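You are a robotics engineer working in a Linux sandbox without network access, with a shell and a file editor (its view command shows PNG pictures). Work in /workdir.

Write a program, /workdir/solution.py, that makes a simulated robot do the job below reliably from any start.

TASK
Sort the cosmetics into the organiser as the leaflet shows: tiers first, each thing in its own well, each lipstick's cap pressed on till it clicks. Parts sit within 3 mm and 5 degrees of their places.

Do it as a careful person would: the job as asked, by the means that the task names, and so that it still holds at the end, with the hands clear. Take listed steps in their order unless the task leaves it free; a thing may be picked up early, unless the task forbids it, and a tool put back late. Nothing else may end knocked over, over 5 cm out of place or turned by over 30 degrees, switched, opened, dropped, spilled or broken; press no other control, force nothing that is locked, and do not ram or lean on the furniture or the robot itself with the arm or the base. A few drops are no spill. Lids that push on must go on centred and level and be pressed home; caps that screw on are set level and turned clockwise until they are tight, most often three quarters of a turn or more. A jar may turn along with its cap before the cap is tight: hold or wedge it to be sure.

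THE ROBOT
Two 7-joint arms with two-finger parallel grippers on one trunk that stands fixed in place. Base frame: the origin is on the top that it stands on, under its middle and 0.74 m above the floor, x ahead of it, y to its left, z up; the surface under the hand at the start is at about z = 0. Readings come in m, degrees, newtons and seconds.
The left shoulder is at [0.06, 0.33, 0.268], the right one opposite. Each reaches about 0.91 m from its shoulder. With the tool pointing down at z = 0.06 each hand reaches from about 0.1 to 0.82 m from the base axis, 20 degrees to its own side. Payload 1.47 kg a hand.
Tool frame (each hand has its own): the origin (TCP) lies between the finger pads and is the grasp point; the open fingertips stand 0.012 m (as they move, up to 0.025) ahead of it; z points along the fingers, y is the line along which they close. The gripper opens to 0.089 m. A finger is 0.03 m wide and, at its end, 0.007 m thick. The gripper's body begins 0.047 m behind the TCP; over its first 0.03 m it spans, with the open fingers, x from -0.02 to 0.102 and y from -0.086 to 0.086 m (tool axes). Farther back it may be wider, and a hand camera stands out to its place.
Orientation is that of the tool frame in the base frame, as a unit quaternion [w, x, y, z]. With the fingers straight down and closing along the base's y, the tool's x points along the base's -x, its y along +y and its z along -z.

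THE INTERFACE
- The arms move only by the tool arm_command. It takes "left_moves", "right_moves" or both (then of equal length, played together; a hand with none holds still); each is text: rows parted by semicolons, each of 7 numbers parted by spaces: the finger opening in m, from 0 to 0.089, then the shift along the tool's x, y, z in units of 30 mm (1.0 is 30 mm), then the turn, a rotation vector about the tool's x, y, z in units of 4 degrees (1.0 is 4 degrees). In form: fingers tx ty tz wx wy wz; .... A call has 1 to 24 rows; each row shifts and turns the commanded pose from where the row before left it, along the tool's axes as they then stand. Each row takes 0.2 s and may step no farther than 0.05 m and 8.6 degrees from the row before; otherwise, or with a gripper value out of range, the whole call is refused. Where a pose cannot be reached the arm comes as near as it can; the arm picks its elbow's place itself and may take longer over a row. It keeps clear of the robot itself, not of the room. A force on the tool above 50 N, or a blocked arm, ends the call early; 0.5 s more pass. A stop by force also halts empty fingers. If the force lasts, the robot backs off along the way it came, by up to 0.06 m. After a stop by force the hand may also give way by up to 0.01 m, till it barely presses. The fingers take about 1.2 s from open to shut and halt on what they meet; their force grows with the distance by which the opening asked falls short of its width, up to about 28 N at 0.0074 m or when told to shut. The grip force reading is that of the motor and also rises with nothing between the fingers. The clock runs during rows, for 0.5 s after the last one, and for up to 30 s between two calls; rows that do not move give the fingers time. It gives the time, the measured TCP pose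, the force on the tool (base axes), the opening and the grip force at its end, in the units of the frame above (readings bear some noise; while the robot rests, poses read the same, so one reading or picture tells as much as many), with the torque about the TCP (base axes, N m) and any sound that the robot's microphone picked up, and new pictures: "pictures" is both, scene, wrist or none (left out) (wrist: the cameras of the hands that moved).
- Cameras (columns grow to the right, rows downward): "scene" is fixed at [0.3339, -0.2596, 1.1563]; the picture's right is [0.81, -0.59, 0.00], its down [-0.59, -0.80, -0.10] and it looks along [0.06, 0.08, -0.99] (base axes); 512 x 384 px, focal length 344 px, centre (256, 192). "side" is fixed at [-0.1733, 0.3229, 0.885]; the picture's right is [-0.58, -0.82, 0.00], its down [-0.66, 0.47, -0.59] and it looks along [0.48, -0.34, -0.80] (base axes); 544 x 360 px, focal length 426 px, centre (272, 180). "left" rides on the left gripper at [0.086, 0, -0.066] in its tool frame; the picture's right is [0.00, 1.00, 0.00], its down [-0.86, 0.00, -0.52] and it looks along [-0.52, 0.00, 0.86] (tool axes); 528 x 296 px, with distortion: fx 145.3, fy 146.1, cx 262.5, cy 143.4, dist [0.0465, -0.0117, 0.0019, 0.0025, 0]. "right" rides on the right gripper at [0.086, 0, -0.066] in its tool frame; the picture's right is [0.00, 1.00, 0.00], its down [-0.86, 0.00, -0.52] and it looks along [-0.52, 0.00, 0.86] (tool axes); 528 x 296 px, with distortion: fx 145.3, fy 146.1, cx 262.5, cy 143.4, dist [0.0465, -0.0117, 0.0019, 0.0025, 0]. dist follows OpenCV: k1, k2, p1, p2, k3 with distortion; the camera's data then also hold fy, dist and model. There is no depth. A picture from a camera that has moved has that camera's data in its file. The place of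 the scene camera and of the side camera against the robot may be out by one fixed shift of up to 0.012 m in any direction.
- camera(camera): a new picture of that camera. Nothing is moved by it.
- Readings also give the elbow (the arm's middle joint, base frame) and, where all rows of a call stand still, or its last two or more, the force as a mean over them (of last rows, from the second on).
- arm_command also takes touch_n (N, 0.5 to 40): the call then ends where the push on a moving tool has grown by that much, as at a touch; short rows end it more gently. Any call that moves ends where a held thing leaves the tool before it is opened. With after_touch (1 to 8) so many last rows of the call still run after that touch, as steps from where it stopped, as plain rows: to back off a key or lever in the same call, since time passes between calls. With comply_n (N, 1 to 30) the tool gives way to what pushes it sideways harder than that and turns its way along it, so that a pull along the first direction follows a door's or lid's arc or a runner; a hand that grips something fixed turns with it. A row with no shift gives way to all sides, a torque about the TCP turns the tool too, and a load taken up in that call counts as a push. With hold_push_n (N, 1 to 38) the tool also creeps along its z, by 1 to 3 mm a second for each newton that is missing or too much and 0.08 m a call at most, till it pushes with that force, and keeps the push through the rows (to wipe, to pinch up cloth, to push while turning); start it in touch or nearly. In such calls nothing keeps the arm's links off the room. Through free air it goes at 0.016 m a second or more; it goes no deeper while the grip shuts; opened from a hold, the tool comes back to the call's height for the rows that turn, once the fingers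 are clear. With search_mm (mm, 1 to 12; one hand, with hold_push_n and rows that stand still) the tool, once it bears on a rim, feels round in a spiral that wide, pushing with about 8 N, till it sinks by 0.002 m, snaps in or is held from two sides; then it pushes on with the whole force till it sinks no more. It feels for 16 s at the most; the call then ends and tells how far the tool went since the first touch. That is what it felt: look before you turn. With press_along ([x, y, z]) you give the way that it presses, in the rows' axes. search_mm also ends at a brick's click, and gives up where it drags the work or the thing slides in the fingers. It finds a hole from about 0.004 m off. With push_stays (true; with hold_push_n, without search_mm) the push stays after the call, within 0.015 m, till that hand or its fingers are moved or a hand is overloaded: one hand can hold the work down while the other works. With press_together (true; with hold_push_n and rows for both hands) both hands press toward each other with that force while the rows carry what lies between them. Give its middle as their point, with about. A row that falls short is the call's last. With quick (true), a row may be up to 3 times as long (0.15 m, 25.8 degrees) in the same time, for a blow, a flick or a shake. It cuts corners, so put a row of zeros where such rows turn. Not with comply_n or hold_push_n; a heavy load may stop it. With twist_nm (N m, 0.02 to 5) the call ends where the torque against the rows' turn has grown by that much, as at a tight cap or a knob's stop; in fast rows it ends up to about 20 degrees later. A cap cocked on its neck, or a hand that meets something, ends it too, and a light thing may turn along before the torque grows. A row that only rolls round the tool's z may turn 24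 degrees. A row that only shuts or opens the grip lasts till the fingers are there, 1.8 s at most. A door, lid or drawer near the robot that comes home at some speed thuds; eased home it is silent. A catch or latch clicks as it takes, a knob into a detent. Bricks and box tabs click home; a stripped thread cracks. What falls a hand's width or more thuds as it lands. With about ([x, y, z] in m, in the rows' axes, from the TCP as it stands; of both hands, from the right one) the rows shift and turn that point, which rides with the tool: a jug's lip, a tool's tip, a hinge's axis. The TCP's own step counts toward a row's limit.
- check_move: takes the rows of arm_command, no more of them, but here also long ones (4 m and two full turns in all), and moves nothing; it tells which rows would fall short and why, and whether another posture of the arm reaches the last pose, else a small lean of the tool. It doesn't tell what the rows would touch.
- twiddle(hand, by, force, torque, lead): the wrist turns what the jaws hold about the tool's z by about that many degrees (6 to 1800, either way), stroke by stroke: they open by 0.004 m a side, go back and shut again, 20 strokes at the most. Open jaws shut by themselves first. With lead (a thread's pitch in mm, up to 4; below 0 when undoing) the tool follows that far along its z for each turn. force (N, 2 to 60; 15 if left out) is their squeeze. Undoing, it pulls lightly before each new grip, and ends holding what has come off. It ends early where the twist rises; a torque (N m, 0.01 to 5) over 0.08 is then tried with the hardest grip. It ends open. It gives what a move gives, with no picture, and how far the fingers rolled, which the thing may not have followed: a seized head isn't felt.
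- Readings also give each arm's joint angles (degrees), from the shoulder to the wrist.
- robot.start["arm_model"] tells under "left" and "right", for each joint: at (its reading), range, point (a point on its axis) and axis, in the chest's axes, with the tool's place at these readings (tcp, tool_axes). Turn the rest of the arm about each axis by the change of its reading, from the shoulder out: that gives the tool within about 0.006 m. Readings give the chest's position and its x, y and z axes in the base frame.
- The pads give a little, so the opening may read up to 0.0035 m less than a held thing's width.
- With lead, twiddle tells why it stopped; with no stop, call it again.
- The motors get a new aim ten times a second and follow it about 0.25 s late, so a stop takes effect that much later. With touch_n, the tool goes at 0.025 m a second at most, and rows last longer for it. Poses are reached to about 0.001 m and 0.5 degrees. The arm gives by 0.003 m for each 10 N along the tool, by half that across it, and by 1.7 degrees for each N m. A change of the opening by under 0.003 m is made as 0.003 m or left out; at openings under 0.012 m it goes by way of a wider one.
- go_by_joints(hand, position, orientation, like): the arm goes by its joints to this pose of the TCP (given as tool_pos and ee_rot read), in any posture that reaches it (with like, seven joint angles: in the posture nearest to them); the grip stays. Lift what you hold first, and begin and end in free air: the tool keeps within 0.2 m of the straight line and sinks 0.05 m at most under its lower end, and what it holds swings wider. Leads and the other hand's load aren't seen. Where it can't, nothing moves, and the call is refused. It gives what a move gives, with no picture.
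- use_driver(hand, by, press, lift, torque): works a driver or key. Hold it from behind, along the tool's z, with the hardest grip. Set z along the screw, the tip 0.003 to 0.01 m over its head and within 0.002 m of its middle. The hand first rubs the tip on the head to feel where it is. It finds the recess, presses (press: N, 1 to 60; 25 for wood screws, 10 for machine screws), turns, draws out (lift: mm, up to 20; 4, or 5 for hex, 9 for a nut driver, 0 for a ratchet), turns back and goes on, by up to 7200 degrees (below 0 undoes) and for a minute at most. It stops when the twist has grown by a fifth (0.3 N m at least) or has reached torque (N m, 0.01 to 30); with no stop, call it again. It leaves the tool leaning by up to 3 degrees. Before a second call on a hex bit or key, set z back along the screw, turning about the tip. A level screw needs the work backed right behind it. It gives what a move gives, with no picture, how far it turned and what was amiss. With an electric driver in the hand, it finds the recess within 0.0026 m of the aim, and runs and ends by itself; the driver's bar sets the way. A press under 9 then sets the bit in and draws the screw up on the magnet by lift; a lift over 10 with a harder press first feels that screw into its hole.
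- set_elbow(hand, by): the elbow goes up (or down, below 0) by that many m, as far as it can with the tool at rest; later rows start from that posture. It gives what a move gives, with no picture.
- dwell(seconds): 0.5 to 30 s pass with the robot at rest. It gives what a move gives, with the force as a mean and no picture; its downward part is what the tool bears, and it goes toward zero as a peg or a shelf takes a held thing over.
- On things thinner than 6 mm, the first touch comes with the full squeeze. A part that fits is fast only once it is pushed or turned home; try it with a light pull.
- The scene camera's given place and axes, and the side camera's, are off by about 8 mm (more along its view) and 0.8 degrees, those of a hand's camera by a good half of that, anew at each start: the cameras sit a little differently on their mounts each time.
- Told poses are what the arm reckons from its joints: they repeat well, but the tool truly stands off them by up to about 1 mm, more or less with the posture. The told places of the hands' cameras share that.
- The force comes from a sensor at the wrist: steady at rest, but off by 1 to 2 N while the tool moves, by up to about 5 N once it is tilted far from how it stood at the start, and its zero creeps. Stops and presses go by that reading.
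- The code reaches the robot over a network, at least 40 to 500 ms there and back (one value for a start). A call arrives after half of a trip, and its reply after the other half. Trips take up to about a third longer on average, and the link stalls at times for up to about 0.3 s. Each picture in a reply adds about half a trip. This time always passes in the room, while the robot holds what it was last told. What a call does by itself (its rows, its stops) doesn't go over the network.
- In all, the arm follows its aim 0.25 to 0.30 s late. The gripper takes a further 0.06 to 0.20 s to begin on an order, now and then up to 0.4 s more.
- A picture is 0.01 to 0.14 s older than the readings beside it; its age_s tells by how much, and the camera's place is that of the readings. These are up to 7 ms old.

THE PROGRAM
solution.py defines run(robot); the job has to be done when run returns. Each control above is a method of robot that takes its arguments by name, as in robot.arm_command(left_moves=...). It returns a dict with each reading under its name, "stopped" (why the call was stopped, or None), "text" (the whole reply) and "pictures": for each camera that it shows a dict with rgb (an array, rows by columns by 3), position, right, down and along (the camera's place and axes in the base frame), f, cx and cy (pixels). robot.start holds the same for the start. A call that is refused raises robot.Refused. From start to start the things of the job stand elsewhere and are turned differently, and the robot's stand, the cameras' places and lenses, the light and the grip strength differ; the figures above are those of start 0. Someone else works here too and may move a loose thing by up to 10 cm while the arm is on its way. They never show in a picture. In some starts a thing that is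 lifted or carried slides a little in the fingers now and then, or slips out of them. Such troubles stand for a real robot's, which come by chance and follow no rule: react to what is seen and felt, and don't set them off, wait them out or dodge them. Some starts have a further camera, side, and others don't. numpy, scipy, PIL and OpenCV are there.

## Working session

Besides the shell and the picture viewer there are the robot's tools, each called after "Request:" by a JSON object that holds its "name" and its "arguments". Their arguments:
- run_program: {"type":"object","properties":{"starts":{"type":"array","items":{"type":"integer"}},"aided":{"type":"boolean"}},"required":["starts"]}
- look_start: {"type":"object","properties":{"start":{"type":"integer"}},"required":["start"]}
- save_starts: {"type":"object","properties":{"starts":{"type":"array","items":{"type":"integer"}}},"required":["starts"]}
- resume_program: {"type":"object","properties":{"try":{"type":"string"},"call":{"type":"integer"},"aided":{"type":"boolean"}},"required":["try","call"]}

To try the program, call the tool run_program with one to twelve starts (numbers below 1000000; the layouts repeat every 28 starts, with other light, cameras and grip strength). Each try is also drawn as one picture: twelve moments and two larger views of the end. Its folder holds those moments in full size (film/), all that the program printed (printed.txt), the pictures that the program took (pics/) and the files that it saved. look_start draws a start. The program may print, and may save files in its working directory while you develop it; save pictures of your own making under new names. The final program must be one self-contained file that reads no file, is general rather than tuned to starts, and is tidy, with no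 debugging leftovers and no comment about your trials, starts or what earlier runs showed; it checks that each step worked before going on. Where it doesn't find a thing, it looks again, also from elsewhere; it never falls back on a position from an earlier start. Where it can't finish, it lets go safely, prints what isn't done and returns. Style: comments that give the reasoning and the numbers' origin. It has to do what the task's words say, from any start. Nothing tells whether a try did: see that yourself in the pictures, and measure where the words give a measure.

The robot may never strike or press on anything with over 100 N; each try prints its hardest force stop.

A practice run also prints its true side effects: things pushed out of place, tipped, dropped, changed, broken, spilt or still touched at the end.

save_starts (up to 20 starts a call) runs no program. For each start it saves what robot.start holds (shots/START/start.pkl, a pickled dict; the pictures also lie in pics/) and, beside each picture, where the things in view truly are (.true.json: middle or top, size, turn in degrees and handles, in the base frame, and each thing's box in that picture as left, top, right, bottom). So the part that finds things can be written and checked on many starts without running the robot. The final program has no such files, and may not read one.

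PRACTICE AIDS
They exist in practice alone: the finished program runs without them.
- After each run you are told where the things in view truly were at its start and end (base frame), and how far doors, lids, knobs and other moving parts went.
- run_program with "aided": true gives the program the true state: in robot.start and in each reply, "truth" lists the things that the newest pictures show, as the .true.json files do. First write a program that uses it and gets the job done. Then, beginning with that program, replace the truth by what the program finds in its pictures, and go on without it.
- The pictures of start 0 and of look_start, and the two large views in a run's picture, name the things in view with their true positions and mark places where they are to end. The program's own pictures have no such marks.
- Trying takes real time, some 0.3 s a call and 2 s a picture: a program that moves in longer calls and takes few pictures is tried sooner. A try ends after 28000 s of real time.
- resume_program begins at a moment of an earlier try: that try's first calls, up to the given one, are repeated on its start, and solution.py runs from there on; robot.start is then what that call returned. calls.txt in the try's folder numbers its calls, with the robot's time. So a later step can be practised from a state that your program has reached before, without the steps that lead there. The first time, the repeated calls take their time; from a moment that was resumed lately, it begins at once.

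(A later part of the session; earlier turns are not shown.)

```bash
cd /workdir && ls && wc -l src/* && ls dev runs | head -100
```

```text
build.py
dev
pics
runs
shots
solution.py
src
start0
tmp
tools_m.py
   89 src/a_geometry.py
   61 src/b1_paints.py
  155 src/b2_shapes.py
   84 src/b3_things.py
   35 src/b4_hand.py
  357 src/c_vision.py
  185 src/d_arm.py
  171 src/e_scene.py
  232 src/f_plan.py
  489 src/g_job.py
 1858 total
dev:
P1.pkl
ba.py
cal1.pkl
cal2.pkl
cal3.pkl
cal_l.pkl
cal_r.pkl
close.py
cols.pkl
ef.py
f1.py
f2.py
geo.py
gt.py
head0.py
head1.py
head2.py
ik.py
l4.py
l8.py
logs.py
p1.py
p2.py
q1.py
q2.py
q3.py
q4.py
q5.py
q6.py
rec.py
replay.py
st.py
t1.py
t10.py
t11.py
t12.py
t13.py
t14.py
t15.py
t16.py
t2.py
t3.py
t4.py
t5.py
t6.py
t7.py
t8.py
t9.py
t_survey.py
vw.py

runs:
003_start0
004_start0
005_start0
006_start0
007_start0
008_start0
009_start0
010_start0
012_start0
013_start1
013_start11
013_start14
013_start2
013_start21
013_start23
013_start4
013_start5
013_start6
013_start8
014_start0
015_start0
```

```bash
cd /workdir && cat src/a_geometry.py src/b3_things.py
```

```text
"""Sorts the cosmetics into the organiser: tiers, then the rows from the back, then the caps.

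Every thing has a small model (outline and colours). The hand cameras' pictures are searched for
it by colour, and its edges then give its place to a few tenths of a millimetre. The same models
tell which way of holding a thing leaves the fingers room. Each part goes through one loop: look,
grip, look, carry, look, feel it home, let go, look.

Lengths are in mm and angles in degrees, except where the robot is spoken to. A pose is a 4 x 4
matrix in the base frame.
"""
import itertools

import cv2
import numpy as np
from scipy.spatial.transform import Rotation


# ---------------------------------------------------------------------------------------------
# Poses
# ---------------------------------------------------------------------------------------------

def make_pose(position=(0, 0, 0), axes=None):
    pose = np.eye(4)
    pose[:3, 3] = position
    if axes is not None:
        pose[:3, :3] = axes
    return pose


def shift(x=0.0, y=0.0, z=0.0):
    return make_pose((x, y, z))


def turn(x=0.0, y=0.0, z=0.0):
    """The pose of a rotation vector."""
    return make_pose(axes=cv2.Rodrigues(np.radians([x, y, z]))[0])


def inverse(pose):
    return make_pose(-pose[:3, 3] @ pose[:3, :3], pose[:3, :3].T)


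def transform(pose, points):
    return points @ pose[:3, :3].T + pose[:3, 3]


def rotation_vector(pose):
    return np.degrees(Rotation.from_matrix(pose[:3, :3]).as_rotvec())


def heading(vector):
    return np.degrees(np.arctan2(vector[1], vector[0]))


def wrap(angle):
    return (angle + 180) % 360 - 180


def unit(vectors):
    return vectors / (np.linalg.norm(vectors, axis=-1, keepdims=True) + 1e-12)


def gap(a, b):
    """How far two poses lie apart: (distance, angle)."""
    between = inverse(a) @ b
    return np.linalg.norm(between[:3, 3]), np.linalg.norm(rotation_vector(between))


def tool_pose(position, yaw, lean=0.0):
    """Fingers down. At yaw 0 the camera is on the robot's side; a lean above 0 lowers it."""
    return shift(*position) @ turn(z=yaw) @ turn(y=180 - lean)


def tool_yaw(pose):
    return heading(pose[:3, 1]) - 90


class Trouble(Exception):
    """A step didn't work; whoever catches this looks again and tries anew."""


class Lost(Trouble):
    """A body isn't where it was thought to be."""

    def __init__(self, message, body):
        super().__init__(message)
        self.body = body


# ---------------------------------------------------------------------------------------------
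# The things of the job. Sizes were measured in close pictures from the hand cameras, and the
# wells' depths by touch. Which thing goes where is read off the leaflet.
# ---------------------------------------------------------------------------------------------

def bottle(*rows, crimp=0):
    """A round thing from (radius, height, colour) rows, closed at the foot and on top."""
    return Shape([(0, 0, rows[0][2]), *rows, (0, rows[-1][1])], crimp=crimp)


def lipstick(paint):
    bullet = paint + " bullet"
    return bottle((10.5, 0, paint), (10.5, 34, paint), (7.8, 34, "any"), (7.8, 52, "any"),
                  (5.9, 52, bullet), (5.8, 62, bullet), (1.8, 70, bullet))


def cap(paint):
    """Its foot is its mouth."""
    return Shape([(0, 0, "any"), (10.5, 0, paint), (10.5, 40.5, paint), (9, 42, paint), (0, 42)])


COSMETICS = {
    "tube": bottle((13, 0, "red"), (13, 17, "yellow"), (0.8, 98, "yellow"), crimp=16),
    "aloe": bottle((17.5, 0, "aloe"), (17.5, 83, "green"), (13.5, 87, "green"), (13.5, 112, "green")),
    "mascara": bottle((9.5, 0, "navy"), (9.5, 61, "any"), (9.5, 96, "silver")),
    "blusher": bottle((11.7, 0, "rose"), (11.7, 50, "any"), (11.4, 64, "rust"), (10.2, 65, "rust"),
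                      (15.6, 88.5, "rust"), (12.7, 97.3, "rust"), (7.6, 102, "rust")),
    "kabuki": bottle((15, 0, "black"), (15, 34, "any"), (15, 48, "peach"), (13.6, 48.8, "peach"),
                     (19.5, 71.5, "peach"), (15.8, 79, "peach"), (10, 83, "peach")),
    "cologne": bottle((12.5, 0, "teal"), (12.5, 45.6, "teal"), (8.7, 50.4, "any"), (8.7, 72, "silver")),
    "primer": bottle((14, 0, "orange"), (14, 56, "orange"), (10.5, 60.3, "blue"), (10.5, 84, "blue")),
    "foundation": bottle((16, 0, "beige"), (16, 52, "beige"), (11.6, 57, "black"), (11.6, 86, "black")),
    "milk": bottle((18, 0, "white"), (18, 58.3, "white"), (13, 63.6, "white"), (13, 84, "white")),
    "red lipstick": lipstick("red"),
    "pink lipstick": lipstick("pink"),
    "purple lipstick": lipstick("purple"),
    "glitter": bottle((15.5, 0, "rose"), (15.5, 22.4, "gold"), (15.5, 37, "gold")),
    "wax": bottle((18.5, 0, "grey"), (18.5, 25.5, "black"), (18.5, 40, "black")),
}

# How far over its foot the fingertips take each thing, best first: high enough to stay out of
# the well, and where the pads meet a straight part. Brushes are taken by their handles.
TIP_HEIGHTS = {
    "tube": (50, 58), "aloe": (91, 60), "mascara": (68, 45), "blusher": (35, 60), "kabuki": (22, 50),
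    "cologne": (53, 28), "primer": (63, 36), "foundation": (62, 32), "milk": (42, 66),
    "lipstick": (20,), "glitter": (20,), "wax": (22,), "cap": (20,),
}

# Each tier: its height, its wells' depth, its slot's y in the base, and its wells from left to
# right. In a tier's frame, and the base's, x runs to the right and the labels face -y.
TIERS = {
    "low tier": (25, 16, -50.6, ["red lipstick", "pink lipstick", "purple lipstick", "glitter", "wax"]),
    "middle tier": (40, 20, 0.0, ["cologne", "primer", "foundation", "milk"]),
    "high tier": (55, 24, 50.6, ["tube", "aloe", "mascara", "blusher", "kabuki"]),
}
WELL_PLAY = 0.7        # a well's radius over that of its thing's foot
BASE_FLOOR = 10.0
CAP_SEAT = 34.0        # a cap's mouth over its lipstick's foot, once it has clicked


def wells(names):
    return zip(np.linspace(-97.5, 97.5, len(names)), names)


def tier(height, names):
    return Shape([(0, 0, "ochre"), (0, height, "ochre"), (-23, height)], half=(125, 23),
                 marks=[circle_mark(x, height, COSMETICS[name].rows[1, 0] + WELL_PLAY)
                        for x, name in wells(names)])


BASE = Shape([(0, 0, "stone"), (0, 22, "stone"), (-9, 22, "stone"), (-9, BASE_FLOOR, "stone"),
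              (-83.2, BASE_FLOOR)], half=(134.8, 83.2), border=30,
             marks=[line_mark((-115, y, 22), (115, y, 22), 10) for y in (-26.8, -23.8, 23.8, 26.8)])
BLUE_TRAY = Shape([(-5, 0, "sky"), (0, 26, "sky"), (-5, 26, "sky"), (-10, 3, "sky"), (-80, 3)],
                  half=(144, 80), corner=32, border=30)
DARK_TRAY = Shape([(-3, 0, "maroon"), (0, 14, "maroon"), (-4, 14, "maroon"), (-7, 4, "maroon"), (-74, 4)],
                  half=(138.5, 74), corner=23, border=30)
# The leaflet is the face of a slab that takes in its stand. It leans back by 30.
LEAFLET = Shape([(0, 0, "any"), (0, 100, "paper"), (-150, 100)], half=(210, 150))
LEAFLET_REST = shift(z=130) @ turn(x=60) @ shift(z=-100)
# The robot's own camera mast and the feet of its arms.
MAST, ARM_FOOT = bottle((45, 0, "any"), (45, 600, "any")), bottle((65, 0, "any"), (65, 330, "any"))
```

```bash
cd /workdir && cat src/g_job.py
```

```text
# ---------------------------------------------------------------------------------------------
# The job
# ---------------------------------------------------------------------------------------------

SEEN = 0.45       # a merit under this means that a thing isn't where it is looked for
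MOST_STEPS, MOST_TROUBLES = 20, 5      # with any one body


class Job:

    def __init__(self, robot):
        self.arms = [Arm(robot, side) for side in ("right", "left")]
        self.scene = Scene([arm.shoulder for arm in self.arms])
        self.planner = Planner(self.scene, self.arms)
        self.ends_known, self.clicked = set(), set()     # caps: which end is open; pressed home

    # Getting about

    def balls(self, arm):
        if arm.held:
            return loaded_balls(arm.held, arm.grip, arm.width())
        return hand_balls(arm.opening)

    def rise(self, arm):
        arm.move(self.planner.raised(arm.pose(), self.balls(arm), arm.held), EASY)

    def travel(self, arm, goal):
        """Up and across to where the hand is high over the goal; the other arm makes way first."""
        planner, balls = self.planner, self.balls(arm)
        if arm is not planner.working:
            self.park(planner.working)
            planner.working = arm
        ends = [planner.raised(pose, balls, arm.held) for pose in (arm.pose(), goal)]
        enough = min(planner.room(ends, balls, (arm.held,)), 12) - 2
        ways = []
        for extra in (0, 40, 80, 120):
            start, end = (shift(z=extra) @ pose for pose in ends)
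            joints = arm.posture(end)
            if joints is not None:
                path = arm.arc(start, end, joints, CARRY if arm.held else FAST)
                ways.append((planner.room(path, balls, (arm.held,)), start, path, joints))
                if ways[-1][0] > enough:
                    break
        if not ways:
            raise Trouble("the %s arm doesn't reach that far" % arm.side)
        room, start, path, joints = max(ways, key=lambda way: way[0])
        if gap(arm.pose(), start)[0] > 2:
            arm.move(start, EASY)
        stopped = arm.follow(path)
        distance, angle = gap(arm.pose(), path[-1])
        note('travel', arm.side, path[-1][:3, 3], tool_yaw(path[-1]), 'room', room, len(ways), 'gap', distance, angle, 'dq', abs(arm.joints() - joints).max(), stopped or '')  # DEV
        if stopped and "force" in stopped:
            raise Trouble("the %s arm met something on its way" % arm.side)
        if distance > 8 or angle > 2 or abs(arm.joints() - joints).max() > 80 or not arm.reaches(goal):
            # The elbow has strayed. A move by the joints may sag by 50, so it is made that high.
            note('BY JOINTS', arm.joints(), joints)  # DEV
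            high = shift(z=55) @ path[-1]
            arm.lift(55)
            arm.by_joints(path[-1] if arm.posture(high) is None else high, joints)
            if not arm.reaches(goal):
                raise Trouble("the %s arm can't come down there" % arm.side)
        if gap(arm.pose(), ends[1])[0] > 3:
            arm.move(ends[1], EASY)

    def come_down(self, arm, tool):
        """From over the pose to it, gently. Tells whether the way was free."""
        arm.move(self.planner.raised(tool, self.balls(arm), arm.held), EASY)
        return not arm.feel(tool)

    def park(self, arm):
        self.travel(arm, tool_pose((130, 700 * arm.outward, 300), -100 * arm.outward))

    # Looking

    def look_from(self, arm, tool):
        arm.fingers(WIDEST)
        self.travel(arm, tool)
        if gap(arm.pose(), tool)[0] > 5:
            arm.feel(tool)
        return arm.look()

    def sweep(self):
        """Pictures of the whole table, in two rows, and closer ones of its middle."""
        views = []
        for arm in sorted(self.arms, key=lambda arm: arm is not self.planner.working):
            out = arm.outward
            ys = (450, 250, 50) if out > 0 else (-650, -450, -250, -50)
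            places = ([(440, y, 230, -90 * out) for y in ys] + [(260, y, 230, 90 * out) for y in ys[::-1]]
                      + [(300, 100 * out, 160, -120 * out), (330, 150 * out, 160, -30 * out),
                         (400, 120 * out, 160, 60 * out)])
            for *position, yaw in places:
                try:
                    views.append(self.look_from(arm, tool_pose(position, yaw)))
                except Trouble as trouble:
                    print("one view is left out:", trouble)
        return views

    def calibrate(self, views, bodies):
        for arm in self.arms[::-1]:
            own = [view for view in views if view.arm is arm]
            self.scene.refine(own, [body for body in bodies if body.pose is not None], arm)
            for view in own:
                view.refresh()
            note('mount', arm.side, (inverse(CAMERA) @ arm.mount)[:3, 3], rotation_vector(inverse(CAMERA) @ arm.mount))  # DEV

    def survey(self):
        """Calibrates both cameras and finds everything, the big things first."""
        scene = self.scene
        self.park(self.arms[0])
        self.planner.working = self.arms[1]
        views = self.sweep()
        for arm in self.arms:
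            own = [view for view in views if view.arm is arm]
            arm.mount, arm.doubt = rough_mount(own), 3
            for view in own:
                view.refresh()
            arm.tint = white_balance(own)
            for view in own:
                view.refresh()
        scene.find_fixed(views)
        if scene.base.pose is None or scene.leaflet.pose is None:
            views += self.sweep()
            scene.find_fixed(views)
        if scene.base.pose is None:
            raise Trouble("the organiser's base isn't to be seen")
        self.calibrate(views, [scene.base] + scene.trays)
        cells = grid_points(*scene.REACHED, 5.0)
        scene.find_tiers(views, grid_points(*scene.REACHED, 14.0))
        scene.find_round(views, scene.cosmetics, cells[scene.floor(cells) > 0], 0.7, [standing])
        self.calibrate(views, [scene.base] + scene.trays + scene.parts)
        scene.find_tiers(views, grid_points(*scene.REACHED, 14.0))
        scene.find_round(views, scene.cosmetics, cells[scene.floor(cells) > 0], 0.6, [standing])
        scene.find_round(views, scene.caps, cells, 0.7, [lying])
        scene.refine(views, [body for body in scene.parts if body.pose is not None])
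        scene.face_labels()
        scene.note_clutter(views)

    def take_stock(self, views, middle, radius):
        """Checks the loose things within a circle, and seeks there for those that are missing."""
        scene = self.scene
        for body in scene.parts:
            if (body.pose is not None and not body.done
                    and np.linalg.norm((body.centre() - middle)[:2]) < radius):
                merit, pose = scene.judge(views, body, body.pose, 5)
                note('stock', body.name, merit)  # DEV
                if merit < 0.65:
                    self.forget(body)
                else:
                    body.pose = pose
        missing = [body for body in scene.parts if body.pose is None]
        for body in missing:
            if body.holder is scene.base or body.holder.done:
                merit, pose = scene.judge(views, body, body.home(), 2)
                note('at home?', body.name, merit)  # DEV
                if merit > 0.75:
                    body.pose, body.done = pose, True
        coarse, fine = (cells[np.linalg.norm((cells - middle)[:, :2], axis=1) < radius]
                        for cells in (grid_points(*scene.REACHED, step) for step in (14.0, 5.0)))
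        scene.find_tiers(views, coarse)
        scene.find_round(views, scene.cosmetics + scene.caps, fine, 0.7, [standing, lying, upside_down])
        found = [body for body in missing if body.pose is not None]
        if found:
            scene.refine(views, found)

    def search(self, body):
        """Looks from all sides at where the body was, and if that fails at the whole table."""
        middle = body.last_place
        if middle is not None:
            middle = middle * [1, 1, 0]
            vantages = (self.planner.vantage(middle, bearing, 58, (290, 350))
                        for bearing in range(0, 360, 72))
            self.take_stock([self.look_from(*vantage) for vantage in vantages if vantage], middle, 180)
        if body.pose is None:
            self.take_stock(self.sweep(), np.zeros(3), np.inf)
        if body.pose is None:
            body.last_place = None
            raise Trouble("the %s isn't to be seen" % body.name)

    def confirm(self, view, body, span):
        """Corrects the pose of a body at rest from a new picture, if that shows enough of it."""
        seen = sightings([view], body, body.pose, self.scene.known())
        if not seen or len(seen[0].points) < (15 if body.shape.round else 70):
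            note('unseen', body.name)  # DEV
            return
        merit, pose = self.scene.judge([view], body, body.pose, span)
        before = body.pose  # DEV
        if merit < SEEN:
            note('confirm', body.name, merit)  # DEV
            raise Lost("the %s isn't where it was" % body.name, body)
        body.pose = pose
        self.scene.refine([view], [body])
        note('confirm', body.name, merit, (body.pose - before)[:2, 3], gap(before, body.pose)[1])  # DEV

    def check_neighbours(self, view, point, ignored):
        """Whatever has been moved near here may be in the hand's way now."""
        scene = self.scene
        for body in scene.parts:
            if (body.pose is not None and not body.done and body is not ignored
                    and np.linalg.norm((body.centre() - point)[:2]) < 130 + body.shape.half[0]):
                seen = sightings([view], body, body.pose, scene.known())
                if seen and seen[0].pixel_counts.sum() > 120:
                    merit = scene.judge([view], body, body.pose, 3)[0]
                    note(' nb', body.name, merit, seen[0].pixel_counts.sum())  # DEV
                    if merit < 0.15:
                        raise Lost("the %s isn't where it was" % body.name, body)

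    def find_mouth(self, body):
        """Looks low at both ends of a lying cap; the open one is mostly the darker."""
        shades = []
        for z, outward in ((0, -1), (body.shape.height, 1)):
            vantage = self.planner.vantage(transform(body.pose, np.array([0, 0, z])), heading(
                outward * body.pose[:3, 2]), 38, (150, 190, 240, 300), body)
            if vantage is None:
                shades.append(-0.9)      # halfway between an open and a closed end
                continue
            view = self.look_from(*vantage)
            self.confirm(view, body, 5)
            up = body.pose[2, :3]
            end = body.shape.ring(2.5, z, 12)[0] + 2.5 * up
            side = 10.5 * up + np.outer(np.linspace(8, 34, 12), [0, 0, 1])
            shades.append(view.light(transform(body.pose, end)) - view.light(transform(body.pose, side)))
        note('MOUTH', body.name, *shades)  # DEV
        if shades[0] > shades[1]:
            body.pose = reversed_pose(body, body.pose)

    def check_way_up(self, view, body):
        """Settles which end of a standing cap is up: its top is lit as the table is, its bore not."""
        foot = shift(*body.centre()[:2], body.centre()[2] - body.shape.height / 2)
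        top, table = (view.light(transform(foot, body.shape.ring(radius, z, 24)[0]))
                      for radius, z in ((3, body.shape.height), (34, 0)))
        paint, wood = (np.log(np.add(PAINTS[name][:3], BLACK_LEVEL)).mean()
                       for name in (body.shape.paints[-1], "wood"))
        note('WAY UP', body.name, top - table - paint + wood)  # DEV
        body.pose = foot @ (upside_down if top - table < paint - wood - 0.6 else standing)(body.shape)

    # Handling

    def pick(self, arm, body, hold):
        planned, planner = body.pose, self.planner
        planner.tried.append((arm, planned @ hold.tool))
        arm.fingers(planner.opening(planned @ hold.tool, body, hold))
        self.travel(arm, planned @ hold.tool)
        view = arm.look()
        self.confirm(view, body, 7)
        self.check_neighbours(view, body.centre(), body)
        if np.linalg.norm(body.centre() - body.centre(planned)) > 5:
            raise Trouble("the %s has shifted" % body.name)
        if not self.come_down(arm, body.pose @ hold.tool):
            raise Lost("the hand met something over the %s" % body.name, body)
        self.confirm(arm.look(), body, 3)
        arm.align(body.pose @ hold.tool)
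        opening = arm.opening
        arm.fingers(0)
        note('width', body.name, arm.width(), hold.width, opening)  # DEV
        if not -6 < arm.width() - hold.width < 4:
            arm.fingers(opening)
            raise Lost("the fingers didn't close on the %s" % body.name, body)
        # The pads have centred and squared it; what it is out by along them stays.
        off = inverse(arm.pose()) @ body.pose @ hold.tool
        arm.grip = shift(off[0, 3], 0, off[2, 3]) @ turn(y=rotation_vector(off)[1]) @ inverse(hold.tool)
        arm.held, arm.held_width = body, arm.width()
        planner.tried.pop()

    def check_grip(self, arm, view):
        """A thing may slide along the pads or swing between them; the picture tells how far."""
        body, pads = arm.held, arm.pose() @ shift(z=fingertip(arm.width()) - 10)
        before = body.pose  # DEV
        seen = sightings([view], body, body.pose, self.scene.known())
        slid = settle(seen, body.pose, (pads, np.array([6, 0, 12, 0, 12, 0])))
        merits = likeness(seen, np.array([body.pose, slid])).sum(0)
        if merits[1] > merits[0] + 0.12:
            body.pose = slid
            seen = sightings([view], body, body.pose, self.scene.known())
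        adjust(seen, {body: (pads, np.array([0.5, 0.3, 1.5, 0.2, 0.7, 0.2]))})
        arm.grip = inverse(arm.pose()) @ body.pose
        note('inhand', merits, *[np.r_[(d := inverse(pads) @ p @ inverse(before) @ pads)[:3, 3], rotation_vector(d)] for p in (slid, body.pose)])  # DEV

    def release(self, arm, hold, under=None):
        body, arm.held = arm.held, None
        arm.fingers(self.planner.opening(arm.pose(), body, hold, under))
        self.rise(arm)

    def set_down(self, arm, hold, goal):
        """Onto the table, by touch."""
        body = arm.held
        self.travel(arm, goal @ inverse(arm.grip))
        self.check_grip(arm, arm.look())
        tool = goal @ inverse(arm.grip)
        if not self.come_down(arm, shift(z=8) @ tool) and (body.pose - goal)[2, 3] > 15:
            self.scene.clutter = np.r_[self.scene.clutter, [goal[:3, 3]]]
            raise Trouble("something is in the way of the %s" % body.name)
        arm.feel(shift(z=-8) @ tool, CREEP)
        note('down', body.name, (body.pose - goal)[:3, 3])  # DEV
        body.pose = goal
        self.release(arm, hold)

    def insert(self, arm, hold, goal):
        """Into its holder: lined up by sight just over the rim, then lowered by touch."""
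        body, holder = arm.held, arm.held.holder
        seat = inverse(holder.pose) @ goal
        depth = holder.shape.height - seat[2, 3]

        def tool(height):
            return shift(z=height) @ holder.pose @ seat @ inverse(arm.grip)

        def left_to_go():
            return (arm.pose() - tool(0))[2, 3]

        def look(span):
            view = arm.look()
            self.check_grip(arm, view)
            self.confirm(view, holder, span)

        self.planner.tried.append((arm, tool(0)))
        self.travel(arm, tool(0))
        look(4)
        if not self.come_down(arm, tool(depth + 8)):
            raise Trouble("something is in the way of the %s" % body.name)
        for _ in range(2):
            look(2)
            arm.align(tool(depth + 4))
            arm.feel(tool(-5), CREEP)
            note('insert', body.name, (body.pose - holder.pose @ seat)[:3, 3])  # DEV
            if left_to_go() > depth / 3:
                arm.stay(6, hold_push_n=8, search_mm=5)
                note('SEARCH', (body.pose - holder.pose @ seat)[:3, 3], arm.reply['stopped'][30:80])  # DEV
            if left_to_go() < depth / 3:
                body.pose = holder.pose @ seat
                self.release(arm, hold, holder)
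                self.planner.tried.pop()
                return
            arm.lift(depth + 10 - left_to_go())
        raise Trouble("the %s doesn't go into its place" % body.name)

    def press_home(self, body):
        """The shut fingertips press on the cap's top, harder each time, till it clicks."""
        top = body.shape.height
        holds = [Hold(body, tool_pose((0, 0, top), yaw, lean), abs(lean) / 3)
                 for lean in (0, -10, 10) for yaw in range(0, 360, 15)]
        plan = self.planner.choose(body, holds, [(body.pose, 0)], under=body.holder, in_hand=True)[0]
        if plan is None:
            raise Trouble("the fingers can't get at the %s" % body.name)
        arm, hold, _ = plan
        arm.fingers(30)
        self.travel(arm, body.pose @ hold.tool)
        self.confirm(arm.look(), body, 3)
        tool = body.pose @ hold.tool @ shift(z=fingertip(hold.width) - fingertip(0))
        arm.fingers(0)
        arm.clicks = 0
        self.come_down(arm, shift(z=10) @ tool)
        arm.feel(shift(z=-4) @ tool, CREEP)
        for force in (14, 22, 30, 37):
            if not arm.clicks:
                arm.stay(6, hold_push_n=force)
                note('press', force, (arm.pose() - tool)[:3, 3])  # DEV
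        self.rise(arm)
        if not arm.clicks:
            raise Trouble("the %s hasn't clicked" % body.name)
        self.clicked.add(body)

    def clear_hand(self):
        """After any trouble: the hand comes up, and what it holds goes down on a free spot."""
        arm = self.planner.working
        self.rise(arm)
        if arm.held:
            body = arm.held
            hold = Hold(body, inverse(arm.grip) @ shift(z=fingertip(arm.width())))
            rests = [np.eye(4), lying(body.shape) @ unrolled(lying(body.shape)) @ inverse(unrolled(body.pose))]
            plan = self.planner.aside(body, [hold], rests[not body.upright()], arms=[arm], in_hand=True)[0]
            if plan:
                self.set_down(arm, hold, plan[2])
            else:
                arm.feel(shift(z=-200) @ arm.pose())
                self.release(arm, hold)
                raise Lost("the %s was put down where it was" % body.name, body)

    def shift_over(self, body, plan):
        if plan is None:
            raise Trouble("the fingers can't get at the %s" % body.name)
        arm, hold, goal = plan
        note('PLAN over', body.name, arm.side, goal[:3, 3], goal[2, 2])  # DEV
        self.pick(arm, body, hold)
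        self.set_down(arm, hold, goal)
        if body in self.scene.caps and body.upright():
            self.look_at_top(body)
        else:
            self.confirm(arm.look(), body, 5)

    def look_at_top(self, body):
        vantage = self.planner.vantage(body.centre(), self.planner.camera_bearing(), 66, (220, 280), body)
        if vantage is None:
            raise Trouble("the top of the %s can't be seen" % body.name)
        view = self.look_from(*vantage)
        ways = [body.pose, body.pose @ upside_down(body.shape)]
        body.pose = max((self.scene.judge([view], body, pose, 5) for pose in ways), key=lambda way: way[0])[1]
        self.confirm(view, body, 2)
        self.check_way_up(view, body)
        self.ends_known.add(body)

    def put_home(self, body):
        plan, cost = self.planner.homeward(body)
        if plan is None:        # no one arm and hold suit both places, so it goes by way of a third
            self.shift_over(body, self.planner.relay(body)[0])
            return
        arm, hold, goal = plan
        note('PLAN home', body.name, arm.side, cost, hold.tool[:3, 3], hold.tool[2, 2], tool_yaw(inverse(body.home()) @ goal @ hold.tool), heading((inverse(body.home()) @ goal)[:3, 0]))  # DEV
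        self.pick(arm, body, hold)
        self.insert(arm, hold, goal)
        view = arm.look()
        self.confirm(view, body.holder, 2)
        self.confirm(view, body, 4)
        note('HOME', body.name, (body.pose - body.home())[:3, 3])  # DEV
        if np.linalg.norm((body.pose - body.home())[:3, 3]) > 3:
            raise Lost("the %s doesn't sit in its place" % body.name, body)
        body.done = True

    def next_step(self, body):
        if body.done:
            self.press_home(body)
        elif body in self.scene.caps and body not in self.ends_known:
            if abs(body.pose[2, 2]) > 0.9:
                self.look_at_top(body)
            else:
                self.find_mouth(body)
                self.ends_known.add(body)
        elif body.upright():
            self.put_home(body)
        else:
            self.shift_over(body, self.planner.righting(body)[0])

    def ready(self, body):
        return body.upright() and (body.done or body in self.ends_known)

    def finished(self, body):
        return body.done and (body in self.clicked or body not in self.scene.caps)

    def work_on(self, body, enough):
        """Takes one step after another with the body, whichever its state calls for."""
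        troubles = 0
        for _ in range(MOST_STEPS):
            try:
                self.clear_hand()
                for other in self.scene.parts:
                    if other.pose is None and (other is body or other.last_place is not None):
                        self.search(other)
                if enough(body) or troubles > MOST_TROUBLES:
                    return
                self.next_step(body)
            except Trouble as trouble:
                print(trouble)
                note('TROUBLE', trouble)  # DEV
                troubles += 1
                if isinstance(trouble, Lost) and trouble.body in self.scene.parts:
                    self.forget(trouble.body)
                if troubles > MOST_TROUBLES and not self.planner.working.held:
                    return

    def forget(self, body):
        body.last_place, body.pose, body.done = body.centre(), None, False
        self.ends_known.discard(body)

    def sort(self):
        scene = self.scene
        self.survey()
        for body in scene.parts:
            if body is scene.cosmetics[0]:
                # The caps lie behind the organiser, where its tall back row would be in the way.
                for loose in scene.caps:
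                    self.work_on(loose, self.ready)
            if body.holder is scene.base or body.holder.done:
                self.work_on(body, self.finished)

    def finish(self):
        for step in (self.clear_hand, lambda: self.park(self.planner.working)):
            try:
                step()
            except Trouble as trouble:
                print(trouble)


def run(robot):
    job = Job(robot)
    try:
        job.sort()
    except Trouble as trouble:
        print(trouble)
    job.finish()
    undone = [body.name for body in job.scene.parts if not job.finished(body)]
    print("not done: " + ", ".join(undone) if undone else "all is in its place")
```

```bash
cd /workdir && cat src/e_scene.py src/f_plan.py
```

```text
# ---------------------------------------------------------------------------------------------
# Finding things
# ---------------------------------------------------------------------------------------------

def grid_points(xs, ys, step):
    return np.stack(np.meshgrid(np.arange(*xs, step), np.arange(*ys, step), [0.0]), -1).reshape(-1, 3)


def standing(shape):
    return np.eye(4)


def upside_down(shape):
    return shift(z=shape.height) @ turn(x=180)


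def lying(shape):
    """The pose of a round thing on its side, with its middle over the origin."""
    foot = shape.rows[shape.rows[:, 1] < 1, 0].max()
    tilt = np.degrees(np.arctan(((shape.rows[:, 0] - foot) / np.maximum(shape.rows[:, 1], 1)).max()))
    return shift(-shape.height / 2, 0, foot) @ turn(y=90 - tilt) @ turn(z=90 * (shape.crimp > 0))


def reversed_pose(body, pose):
    """The same place, turned half round an upright."""
    centre = body.centre(pose)
    return shift(*centre) @ turn(z=180) @ shift(*-centre) @ pose


class Scene:
    """Where all things are, as far as the pictures have shown."""

    REACHED = (90, 720), (-800, 620)     # the part of the table that a hand can get to

    def __init__(self, shoulders):
        self.leaflet, self.base = Body("leaflet", LEAFLET), Body("base", BASE)
        self.trays = [Body("blue tray", BLUE_TRAY), Body("dark tray", DARK_TRAY)]
        self.robot = [Body("robot", shape) for shape in (MAST, ARM_FOOT, ARM_FOOT)]
        for body, place in zip(self.robot, [(0, 0)] + shoulders):
            body.pose = shift(*place[:2])
        self.tiers, self.cosmetics, self.caps = [], [], []
        for name, (height, depth, y, names) in TIERS.items():
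            self.tiers.append(Body(name, tier(height, names), self.base, shift(0, y, BASE_FLOOR)))
            row = [Body(name, COSMETICS[name], self.tiers[-1], shift(x, 0, height - depth))
                   for x, name in wells(names)]
            # Short things go first, since the hand has to come lowest for them.
            self.cosmetics = sorted(row, key=lambda body: body.shape.height) + self.cosmetics
        for body in self.cosmetics:
            if body.name.endswith("lipstick"):
                paint = body.name.split()[0]
                self.caps.append(Body(paint + " cap", cap(paint), body, shift(z=CAP_SEAT)))
        self.parts = self.tiers + self.cosmetics + self.caps
        self.clutter = np.zeros((0, 3))      # points on the table where something else may stand

    def known(self):
        return [body for body in [self.leaflet, self.base] + self.robot + self.trays + self.parts
                if body.pose is not None]

    def floor(self, points):
        """The height of what a loose thing would rest on at these points."""
        heights = np.zeros(len(points))
        for tray in self.trays:
            if tray.pose is not None:
                inside = tray.shape.offset(transform(inverse(tray.pose), points)) < 0
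                heights[inside] = tray.shape.rows[-1, 1]
        return heights

    def judge(self, views, body, pose, span):
        """Settles a guess. Gives its merit, the sum of both likenesses, and its pose."""
        others = self.known()
        for span in (span, 3):
            pose = settle(sightings(views, body, pose, others, 5), pose, on_table(body, pose, span))
        return likeness(sightings(views, body, pose, others), pose[None]).sum(), pose

    def refine(self, views, bodies, arm=None):
        others = self.known()
        adjust([seen for body in bodies for seen in sightings(views, body, body.pose, others)],
               {body: on_table(body, body.pose, 4) for body in bodies}, arm)

    def guesses(self, views, body, rest, cells, count, step):
        """The likest places among the cells, best first, each with its merit."""
        shape = body.shape
        cells = np.c_[cells[:, :2], self.floor(cells) if shape.round else cells[:, 2]]
        for other in self.known():
            if other is not body and other not in self.trays:
                cells = cells[other.distance(cells + [0, 0, 9]) > 4]
        whole_turn = shape.round and abs(rest[2, 2]) < 0.9
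        yaws = np.arange(0, 360 if whole_turn else 180, 15) if spins(body, rest) else [0]
        found = [self.judge(views, body, pose, step)
                 for pose in (candidates(views, body, rest, cells, yaws, count) if len(cells) else [])]
        return sorted(found, key=lambda guess: -guess[0])

    def find_leaflet(self, views):
        """Its footprint has bare wood before it and on both sides. It faces the robot."""
        line = np.linspace(0, 1, 12)[:, None]
        sides = [((-200, -75, 0) + line * (400, 0, 0), np.array([0, -9, 0]))] + [
            ((210 * way, -65, 0) + line * (0, 120, 0), np.array([9 * way, 0, 0])) for way in (-1, 1)]
        probes = np.vstack([points + way * out for way in (1, -1) for points, out in sides])
        bare = bare_table(views, grid_points((0, 1100), (-1100, 1100), 4.0)).reshape(550, 275)
        poses = spread_out(grid_points((450, 800), (-700, 500), 8.0), np.arange(-106, -73, 2))
        x, y, _ = np.round(transform_all(poses, probes) / 4).astype(int).T
        outside, inside = bare[y + 275, x].reshape(2, -1, len(poses)).mean(1)
        if (outside - inside).max() > 0.8:
            self.leaflet.pose = poses[(outside - inside).argmax()] @ LEAFLET_REST

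    def find_fixed(self, views):
        if self.leaflet.pose is None:
            self.find_leaflet(views)
        for body in [self.base] + self.trays:
            if body.pose is None:
                found = self.guesses(views, body, np.eye(4), grid_points(*self.REACHED, 24.0), 3, 24)
                if found and found[0][0] > 1.05:
                    pose = found[0][1]       # its front, -y, is toward the robot
                    body.pose = pose if pose[0, 1] > 0 else pose @ turn(z=180)

    def share_out(self, offers, least):
        """Gives each body the best place offered to it, surest first, and no place to two."""
        for merit, body, pose in sorted(offers, key=lambda offer: -offer[0]):
            if body.pose is None and merit > least:
                core = transform(pose, body.shape.skin * [0.6, 0.6, 1])
                if all(other.distance(core).min() > -1 for other in self.parts if other.pose is not None):
                    body.pose = pose
                    note('found', body.name, merit, pose[:3, 3], pose[2, 2])  # DEV

    def find_tiers(self, views, cells):
        """The tiers look alike; their heights and their wells' sizes tell which, and which way."""
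        for _ in range(2):
            missing = [body for body in self.tiers if body.pose is None]
            offers = []
            for body in missing:
                for _, pose in self.guesses(views, body, np.eye(4), cells, len(missing) + 1, 14):
                    for way in (pose, reversed_pose(body, pose)):
                        merit, way = self.judge(views, body, way, 6)
                        offers.append((merit, body, way))
            self.share_out(offers, 1.0)

    def find_round(self, views, bodies, cells, least, rests):
        offers = []
        for body in bodies:
            for rest in rests if body.pose is None else ():
                rest = rest(body.shape)
                offers += [(merit, body, pose) for merit, pose
                           in self.guesses(views, body, rest, cells, 3, 5)]
        self.share_out(offers, least)

    def face_labels(self):
        """In the trays the labels face the tray's front. Knowing that keeps them to the front."""
        for body in self.cosmetics:
            for tray in self.trays:
                if body.pose is not None and tray.pose is not None and body.upright() and (
                        tray.shape.offset(transform(inverse(tray.pose), body.centre())) < 0):
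                    yaw = heading(tray.pose[:3, 0]) - heading(body.pose[:3, 0])
                    body.pose = body.pose @ turn(z=180 * round(yaw / 180) if body.shape.crimp else yaw)

    def note_clutter(self, views):
        points = grid_points((0, 820), (-900, 720), 12.0)
        points = points[bare_table(views, points) < 0]
        for body in self.known():
            points = points[body.distance(points) > 15]
        self.clutter = points

    def clutter_distance(self, points):
        return np.min(np.linalg.norm(points[:, None, :2] - self.clutter[:, :2], axis=2), 1, initial=999)

    def free_spots(self, body):
        """Places on the bare table, with the room round each."""
        spots = grid_points((170, 590), (-720, 570), 30.0)
        room = np.min([other.distance(spots + [0, 0, 10]) for other in self.known() if other is not body]
                      + [self.clutter_distance(spots)], axis=0)
        free = (room > 50) & (self.floor(spots) == 0)
        return spots[free], room[free]
# ---------------------------------------------------------------------------------------------
# Choosing how to hold a thing
# ---------------------------------------------------------------------------------------------

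PAD_LENGTH, PAD_HALF_WIDTH = 36.0, 15.5
LEAST_PLAY, MOST_PLAY = 2.5, 6.0     # between an open finger and the thing
LEAN = 35.0      # a lying thing is taken 55 off the upright, and stood up at 35 the other way


class Hold:
    """A way to hold a body, given by the pose of the fingertips in the body's frame."""

    def __init__(self, body, tips, cost=0.0):
        points = transform(inverse(tips), body.shape.skin)
        points = abs(points[points[:, 2] < 2])
        on_pads = (points[:, 0] < PAD_HALF_WIDTH) & (points[:, 2] < PAD_LENGTH)
        self.width = 2 * np.max(points[on_pads, 1], initial=0)
        self.span = 2 * np.max(points[:, 1], initial=0)      # what the open fingers have to pass
        self.tool, self.cost = tips @ shift(z=-fingertip(self.width)), cost


def upright_holds(body):
    """From above. A lean gets the wrist away from the shoulder, or the hand from a tall thing."""
    if body.shape.round:
        heights = TIP_HEIGHTS.get(body.name) or TIP_HEIGHTS[body.name.split()[-1]]
        places = [((0, 0, z), 1.5 * rank) for rank, z in enumerate(heights)]
    else:         # a tier is taken by its top 11, which stands over its neighbour's
        places = [((x, 0, body.shape.height - 11), abs(x) / 15) for x in (0, -30, 30, -60, 60)]
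    yaws = range(0, 360, 180 if spins(body, np.eye(4)) else 15)
    return [Hold(body, shift(z=PAD_HALF_WIDTH * np.sin(np.radians(abs(lean))))
                 @ tool_pose(place, yaw, lean), cost + abs(lean) / 6)
            for lean in (0, -18, 18) for place, cost in places for yaw in yaws]


def unrolled(pose):
    """The turn about a lying body's own axis that points its x down."""
    return turn(z=heading(-pose[2, :2]))


def across_holds(body):
    """From above, across a lying body or else by its ends; the tips stay 3 over the floor."""
    middle, centre, holds = body.shape.height / 2, body.centre(), []
    depth = min((lying(body.shape) @ shift(z=middle))[2, 3] - 3, 12)
    for lean, yaw in itertools.product((0, -25, 25, -45), range(0, 360, 90 if middle < 30 else 180)):
        slant = np.sin(np.radians(lean))
        tips = tool_pose(centre, heading(body.pose[:3, 2]) + yaw, lean) @ shift(x=-10 * slant)
        tips[2, 3] = centre[2] - depth + PAD_HALF_WIDTH * abs(slant)
        holds.append(Hold(body, inverse(body.pose) @ tips, yaw % 180 / 45 + abs(lean) / 8))
    return holds


def leaning_hold(body, frame):
    """Slanting, from the end that the frame's z points to; its x is down when the body lies.

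    The tips' lower corners stay 3 over the floor both when it lies and when it stands.
    """
    rise = 15.5 - (lying(body.shape) @ shift(z=19))[2, 3]
    return Hold(body, frame @ tool_pose((-max(rise, 0), 0, 19), 0, LEAN))


def hand_balls(opening):
    return np.r_[finger_balls(opening), HOUSING]


def loaded_balls(body, grip, width):
    hull = transform(grip, body.shape.hull)
    return np.r_[hand_balls(width), np.c_[hull, np.zeros(len(hull))]]


class Planner:
    """Weighs tool poses by the room round the hand and by how well the arm reaches them."""

    def __init__(self, scene, arms):
        self.scene, self.arms = scene, arms
        self.working = arms[0]       # the other arm waits out of the way
        self.tried = []              # arms and tool poses that have come to nothing

    def room(self, poses, balls, ignored):
        """The least distance from the balls, at any of the poses, to anything on the table."""
        points = transform_all(np.array(poses), balls[:, :3]).reshape(-1, 3)
        radii, least = np.tile(balls[:, 3], len(poses)), 99.0
        for body in self.scene.known():
            if body not in ignored:
                near = np.linalg.norm(points - body.centre(), axis=1) < body.shape.reach + radii + 20
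                least = np.min(body.distance(points[near]) - radii[near], initial=least)
        return least

    def raised(self, pose, balls, held=None):
        """The pose over this one at which the balls pass over all that stands on the table."""
        tops = [body.top() for body in self.scene.parts if body.pose is not None and body is not held]
        # The tallest thing, 116 high, may stand anywhere if someone has moved it.
        lowest = (transform(pose, balls[:, :3])[:, 2] - balls[:, 3]).min()
        return shift(z=max(max(tops + [116]) + 18 - lowest, 0)) @ pose

    def finger_room(self, tool, body, hold, under):
        """The room for the hand, opened as little as will do, on its way down to this pose."""
        opening = hold.span + 2 * LEAST_PLAY
        balls = hand_balls(opening)
        balls[:-len(HOUSING), 2] += 0.5 * (fingertip(hold.width) - fingertip(opening))
        # The tips work 2 or 3 over the floor on purpose, so what is under them isn't counted.
        return self.room([shift(z=z) @ tool for z in (4, 25, 50, 80, 120)], balls, (body, under))

    def opening(self, tool, body, hold, under=None):
        """Shares the room evenly between the inside and the outside of the fingers."""
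        play = (self.finger_room(tool, body, hold, under) + LEAST_PLAY) / 2
        return hold.span + 2 * np.clip(play, LEAST_PLAY, MOST_PLAY)

    def stance(self, arm, tool, body, hold, under=None):
        """The cost of working on the body at this tool pose, coming down from above."""
        if (np.linalg.norm(tool[:2, 3] - arm.shoulder[:2]) > 860
                or (transform(tool, HOUSING[:, :3])[:, 2] - HOUSING[:, 3]).min() < 8):
            return np.inf
        room = self.finger_room(tool, body, hold, under)
        low = arm.posture(tool) if room > 1.2 else None
        high = None if low is None else arm.posture(
            self.raised(tool, loaded_balls(body, inverse(hold.tool), hold.width), body))
        if high is None:
            return np.inf
        foot = (tool @ inverse(hold.tool))[:3, 3] + [0, 0, 20]
        sight = np.linspace(foot, transform(tool, CAMERA[:3, 3]), 16)
        hidden = self.room([np.eye(4)], np.c_[sight, np.full(16, 6)], (body, under)) < 0
        spare = np.min([np.minimum(q - arm.limits[:, 0], arm.limits[:, 1] - q) for q in (low, high)], 0)
        failures = sum(other is arm and np.less(gap(pose, tool), (8, 20)).all() for other, pose in self.tried)
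        return (max(0, 10 - room) ** 2 / 8 + 1.5 * hidden + abs(low[[2, 4]]).sum() / 60
                + np.maximum(0, 25 - spare).sum() / 10 + 3 * failures)

    def choose(self, body, holds, goals, arms=None, under=None, in_hand=False):
        """The cheapest arm, hold and goal, and their cost. Goals come as (pose, cost)."""
        costs, best, least = {}, None, np.inf

        def stance(arm, pose, hold, under):
            key = arm, round(hold.span), (np.round(pose @ hold.tool, 1) + 0.0).tobytes()
            if key not in costs:
                costs[key] = self.stance(arm, pose @ hold.tool, body, hold, under)
            return costs[key]

        goals = sorted(goals, key=lambda goal: goal[1])
        for hold, arm in itertools.product(holds, arms or self.arms):
            cost = hold.cost + (arm is not self.working)
            if cost < least and not in_hand:
                cost += stance(arm, body.pose, hold, None)
            for goal, extra in goals:
                if cost + extra >= least:
                    break
                total = cost + extra + stance(arm, goal, hold, under)
                if total < least:
                    best, least = (arm, hold, goal), total
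        return best, least

    def homeward(self, body):
        """Into its place, with the label to the front if the fingers have room for that."""
        turns = [0] if not body.shape.round else range(0, 360, 180 if body.shape.crimp else 15)
        goals = [(body.home() @ turn(z=yaw), 4.0 * (yaw > 0 and body not in self.scene.caps))
                 for yaw in turns]
        return self.choose(body, upright_holds(body), goals, under=body.holder)

    def spots(self, body, count):
        """For each arm, the best free spots with their cost: roomy, handy and near the base."""
        spots, room = self.scene.free_spots(body)
        chosen = []
        for arm in self.arms:
            reach = np.linalg.norm(spots[:, :2] - arm.shoulder[:2], axis=1)
            costs = (np.maximum(0, 110 - room) / 10 + np.maximum(0, abs(reach - 450) - 150) / 20
                     + np.linalg.norm(spots - self.scene.base.centre(), axis=1) / 150)
            for _ in range(count):
                if costs.min(initial=np.inf) < np.inf:
                    chosen.append((spots[costs.argmin()], costs.min()))
                    costs[np.linalg.norm(spots - chosen[-1][0], axis=1) < 100] = np.inf
        return chosen

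    def resting_poses(self, body, rest):
        """Poses on the free spots at which the body itself has room, with their cost."""
        skin = np.c_[body.shape.hull, np.zeros(len(body.shape.hull))]
        goals = [(shift(*spot) @ turn(z=yaw) @ rest, cost) for spot, cost in self.spots(body, 4)
                 for yaw in range(0, 360, 30)]
        return [goal for goal in goals if self.room([goal[0]], skin, (body,)) > 20
                and self.scene.clutter_distance(transform(goal[0], body.shape.hull)).min() > 20]

    def aside(self, body, holds, rest, **options):
        return self.choose(body, holds, self.resting_poses(body, rest), **options)

    def relay(self, body):
        """To a spot from where it can be taken home, by the other arm or with another hold."""
        place, goals = body.pose, []
        for spot, cost in self.spots(body, 2):
            for yaw in range(0, 360, 360 if body.shape.round else 45):
                body.pose = shift(*spot) @ turn(z=yaw)
                skin = np.c_[body.shape.hull, np.zeros(len(body.shape.hull))]
                if self.room([body.pose], skin, (body,)) > 20:
                    cost = cost + self.homeward(body)[1]
                    goals += [(body.pose @ turn(z=yaw), cost)
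                              for yaw in range(0, 360, 30 if body.shape.round else 360)]
        body.pose = place
        return self.choose(body, upright_holds(body), goals)

    def laying(self, body, holds, roll):
        """Lays the body where the leaning hand can get at its top; roll's x is to point down."""
        rest, hold = lying(body.shape), leaning_hold(body, roll)
        goals = [(goal, cost + min(self.stance(arm, goal @ hold.tool, body, hold) for arm in self.arms))
                 for goal, cost in self.resting_poses(body, rest @ unrolled(rest) @ inverse(roll))]
        return self.choose(body, holds, goals)

    def righting(self, body):
        """The next move toward standing: upside down it is laid over, lying it is stood up."""
        if body.pose[2, 2] < -0.9:
            rolls = [turn(z=yaw) for yaw in range(0, 360, 180 if body.shape.crimp else 30)]
            holds = [leaning_hold(body, roll @ shift(z=body.shape.height) @ turn(x=180)) for roll in rolls]
            k = np.argmin([min(self.stance(arm, body.pose @ hold.tool, body, hold) for arm in self.arms)
                           for hold in holds])
            return self.laying(body, [holds[k]], rolls[k])
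        roll = unrolled(body.pose)
        direct = self.aside(body, [leaning_hold(body, roll)], np.eye(4))
        if direct[1] < 12:
            return direct
        return min(self.laying(body, across_holds(body), roll), direct, key=lambda plan: not plan[0])

    def camera_bearing(self):
        return heading(self.working.pose()[:3, 0])

    def vantage(self, point, bearing, slope, distances, target=None):
        """An arm and a tool pose whose camera looks down on the point from this bearing."""
        arms, balls = sorted(self.arms, key=lambda arm: arm is not self.working), hand_balls(WIDEST)
        for distance, arm, swing, aside in itertools.product(
                distances, arms, (0, 20, -20), (0, 60, -60)):
            eye = point + distance * (turn(z=bearing + swing) @ turn(y=-slope))[:3, 0]
            tool = tool_pose(eye, bearing + swing + aside + 180) @ shift(*-CAMERA[:3, 3])
            sight = np.c_[np.linspace(point, eye, 24)[2:], np.full(22, 4)]
            if (self.room([shift(z=z) @ tool for z in (0, 40, 80)], balls, ()) > 8
                    and (target is None or self.room([np.eye(4)], sight, (target,)) > 0)
                    and all(arm.posture(pose) is not None for pose in (tool, self.raised(tool, balls)))):
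                return arm, tool
        return None
```

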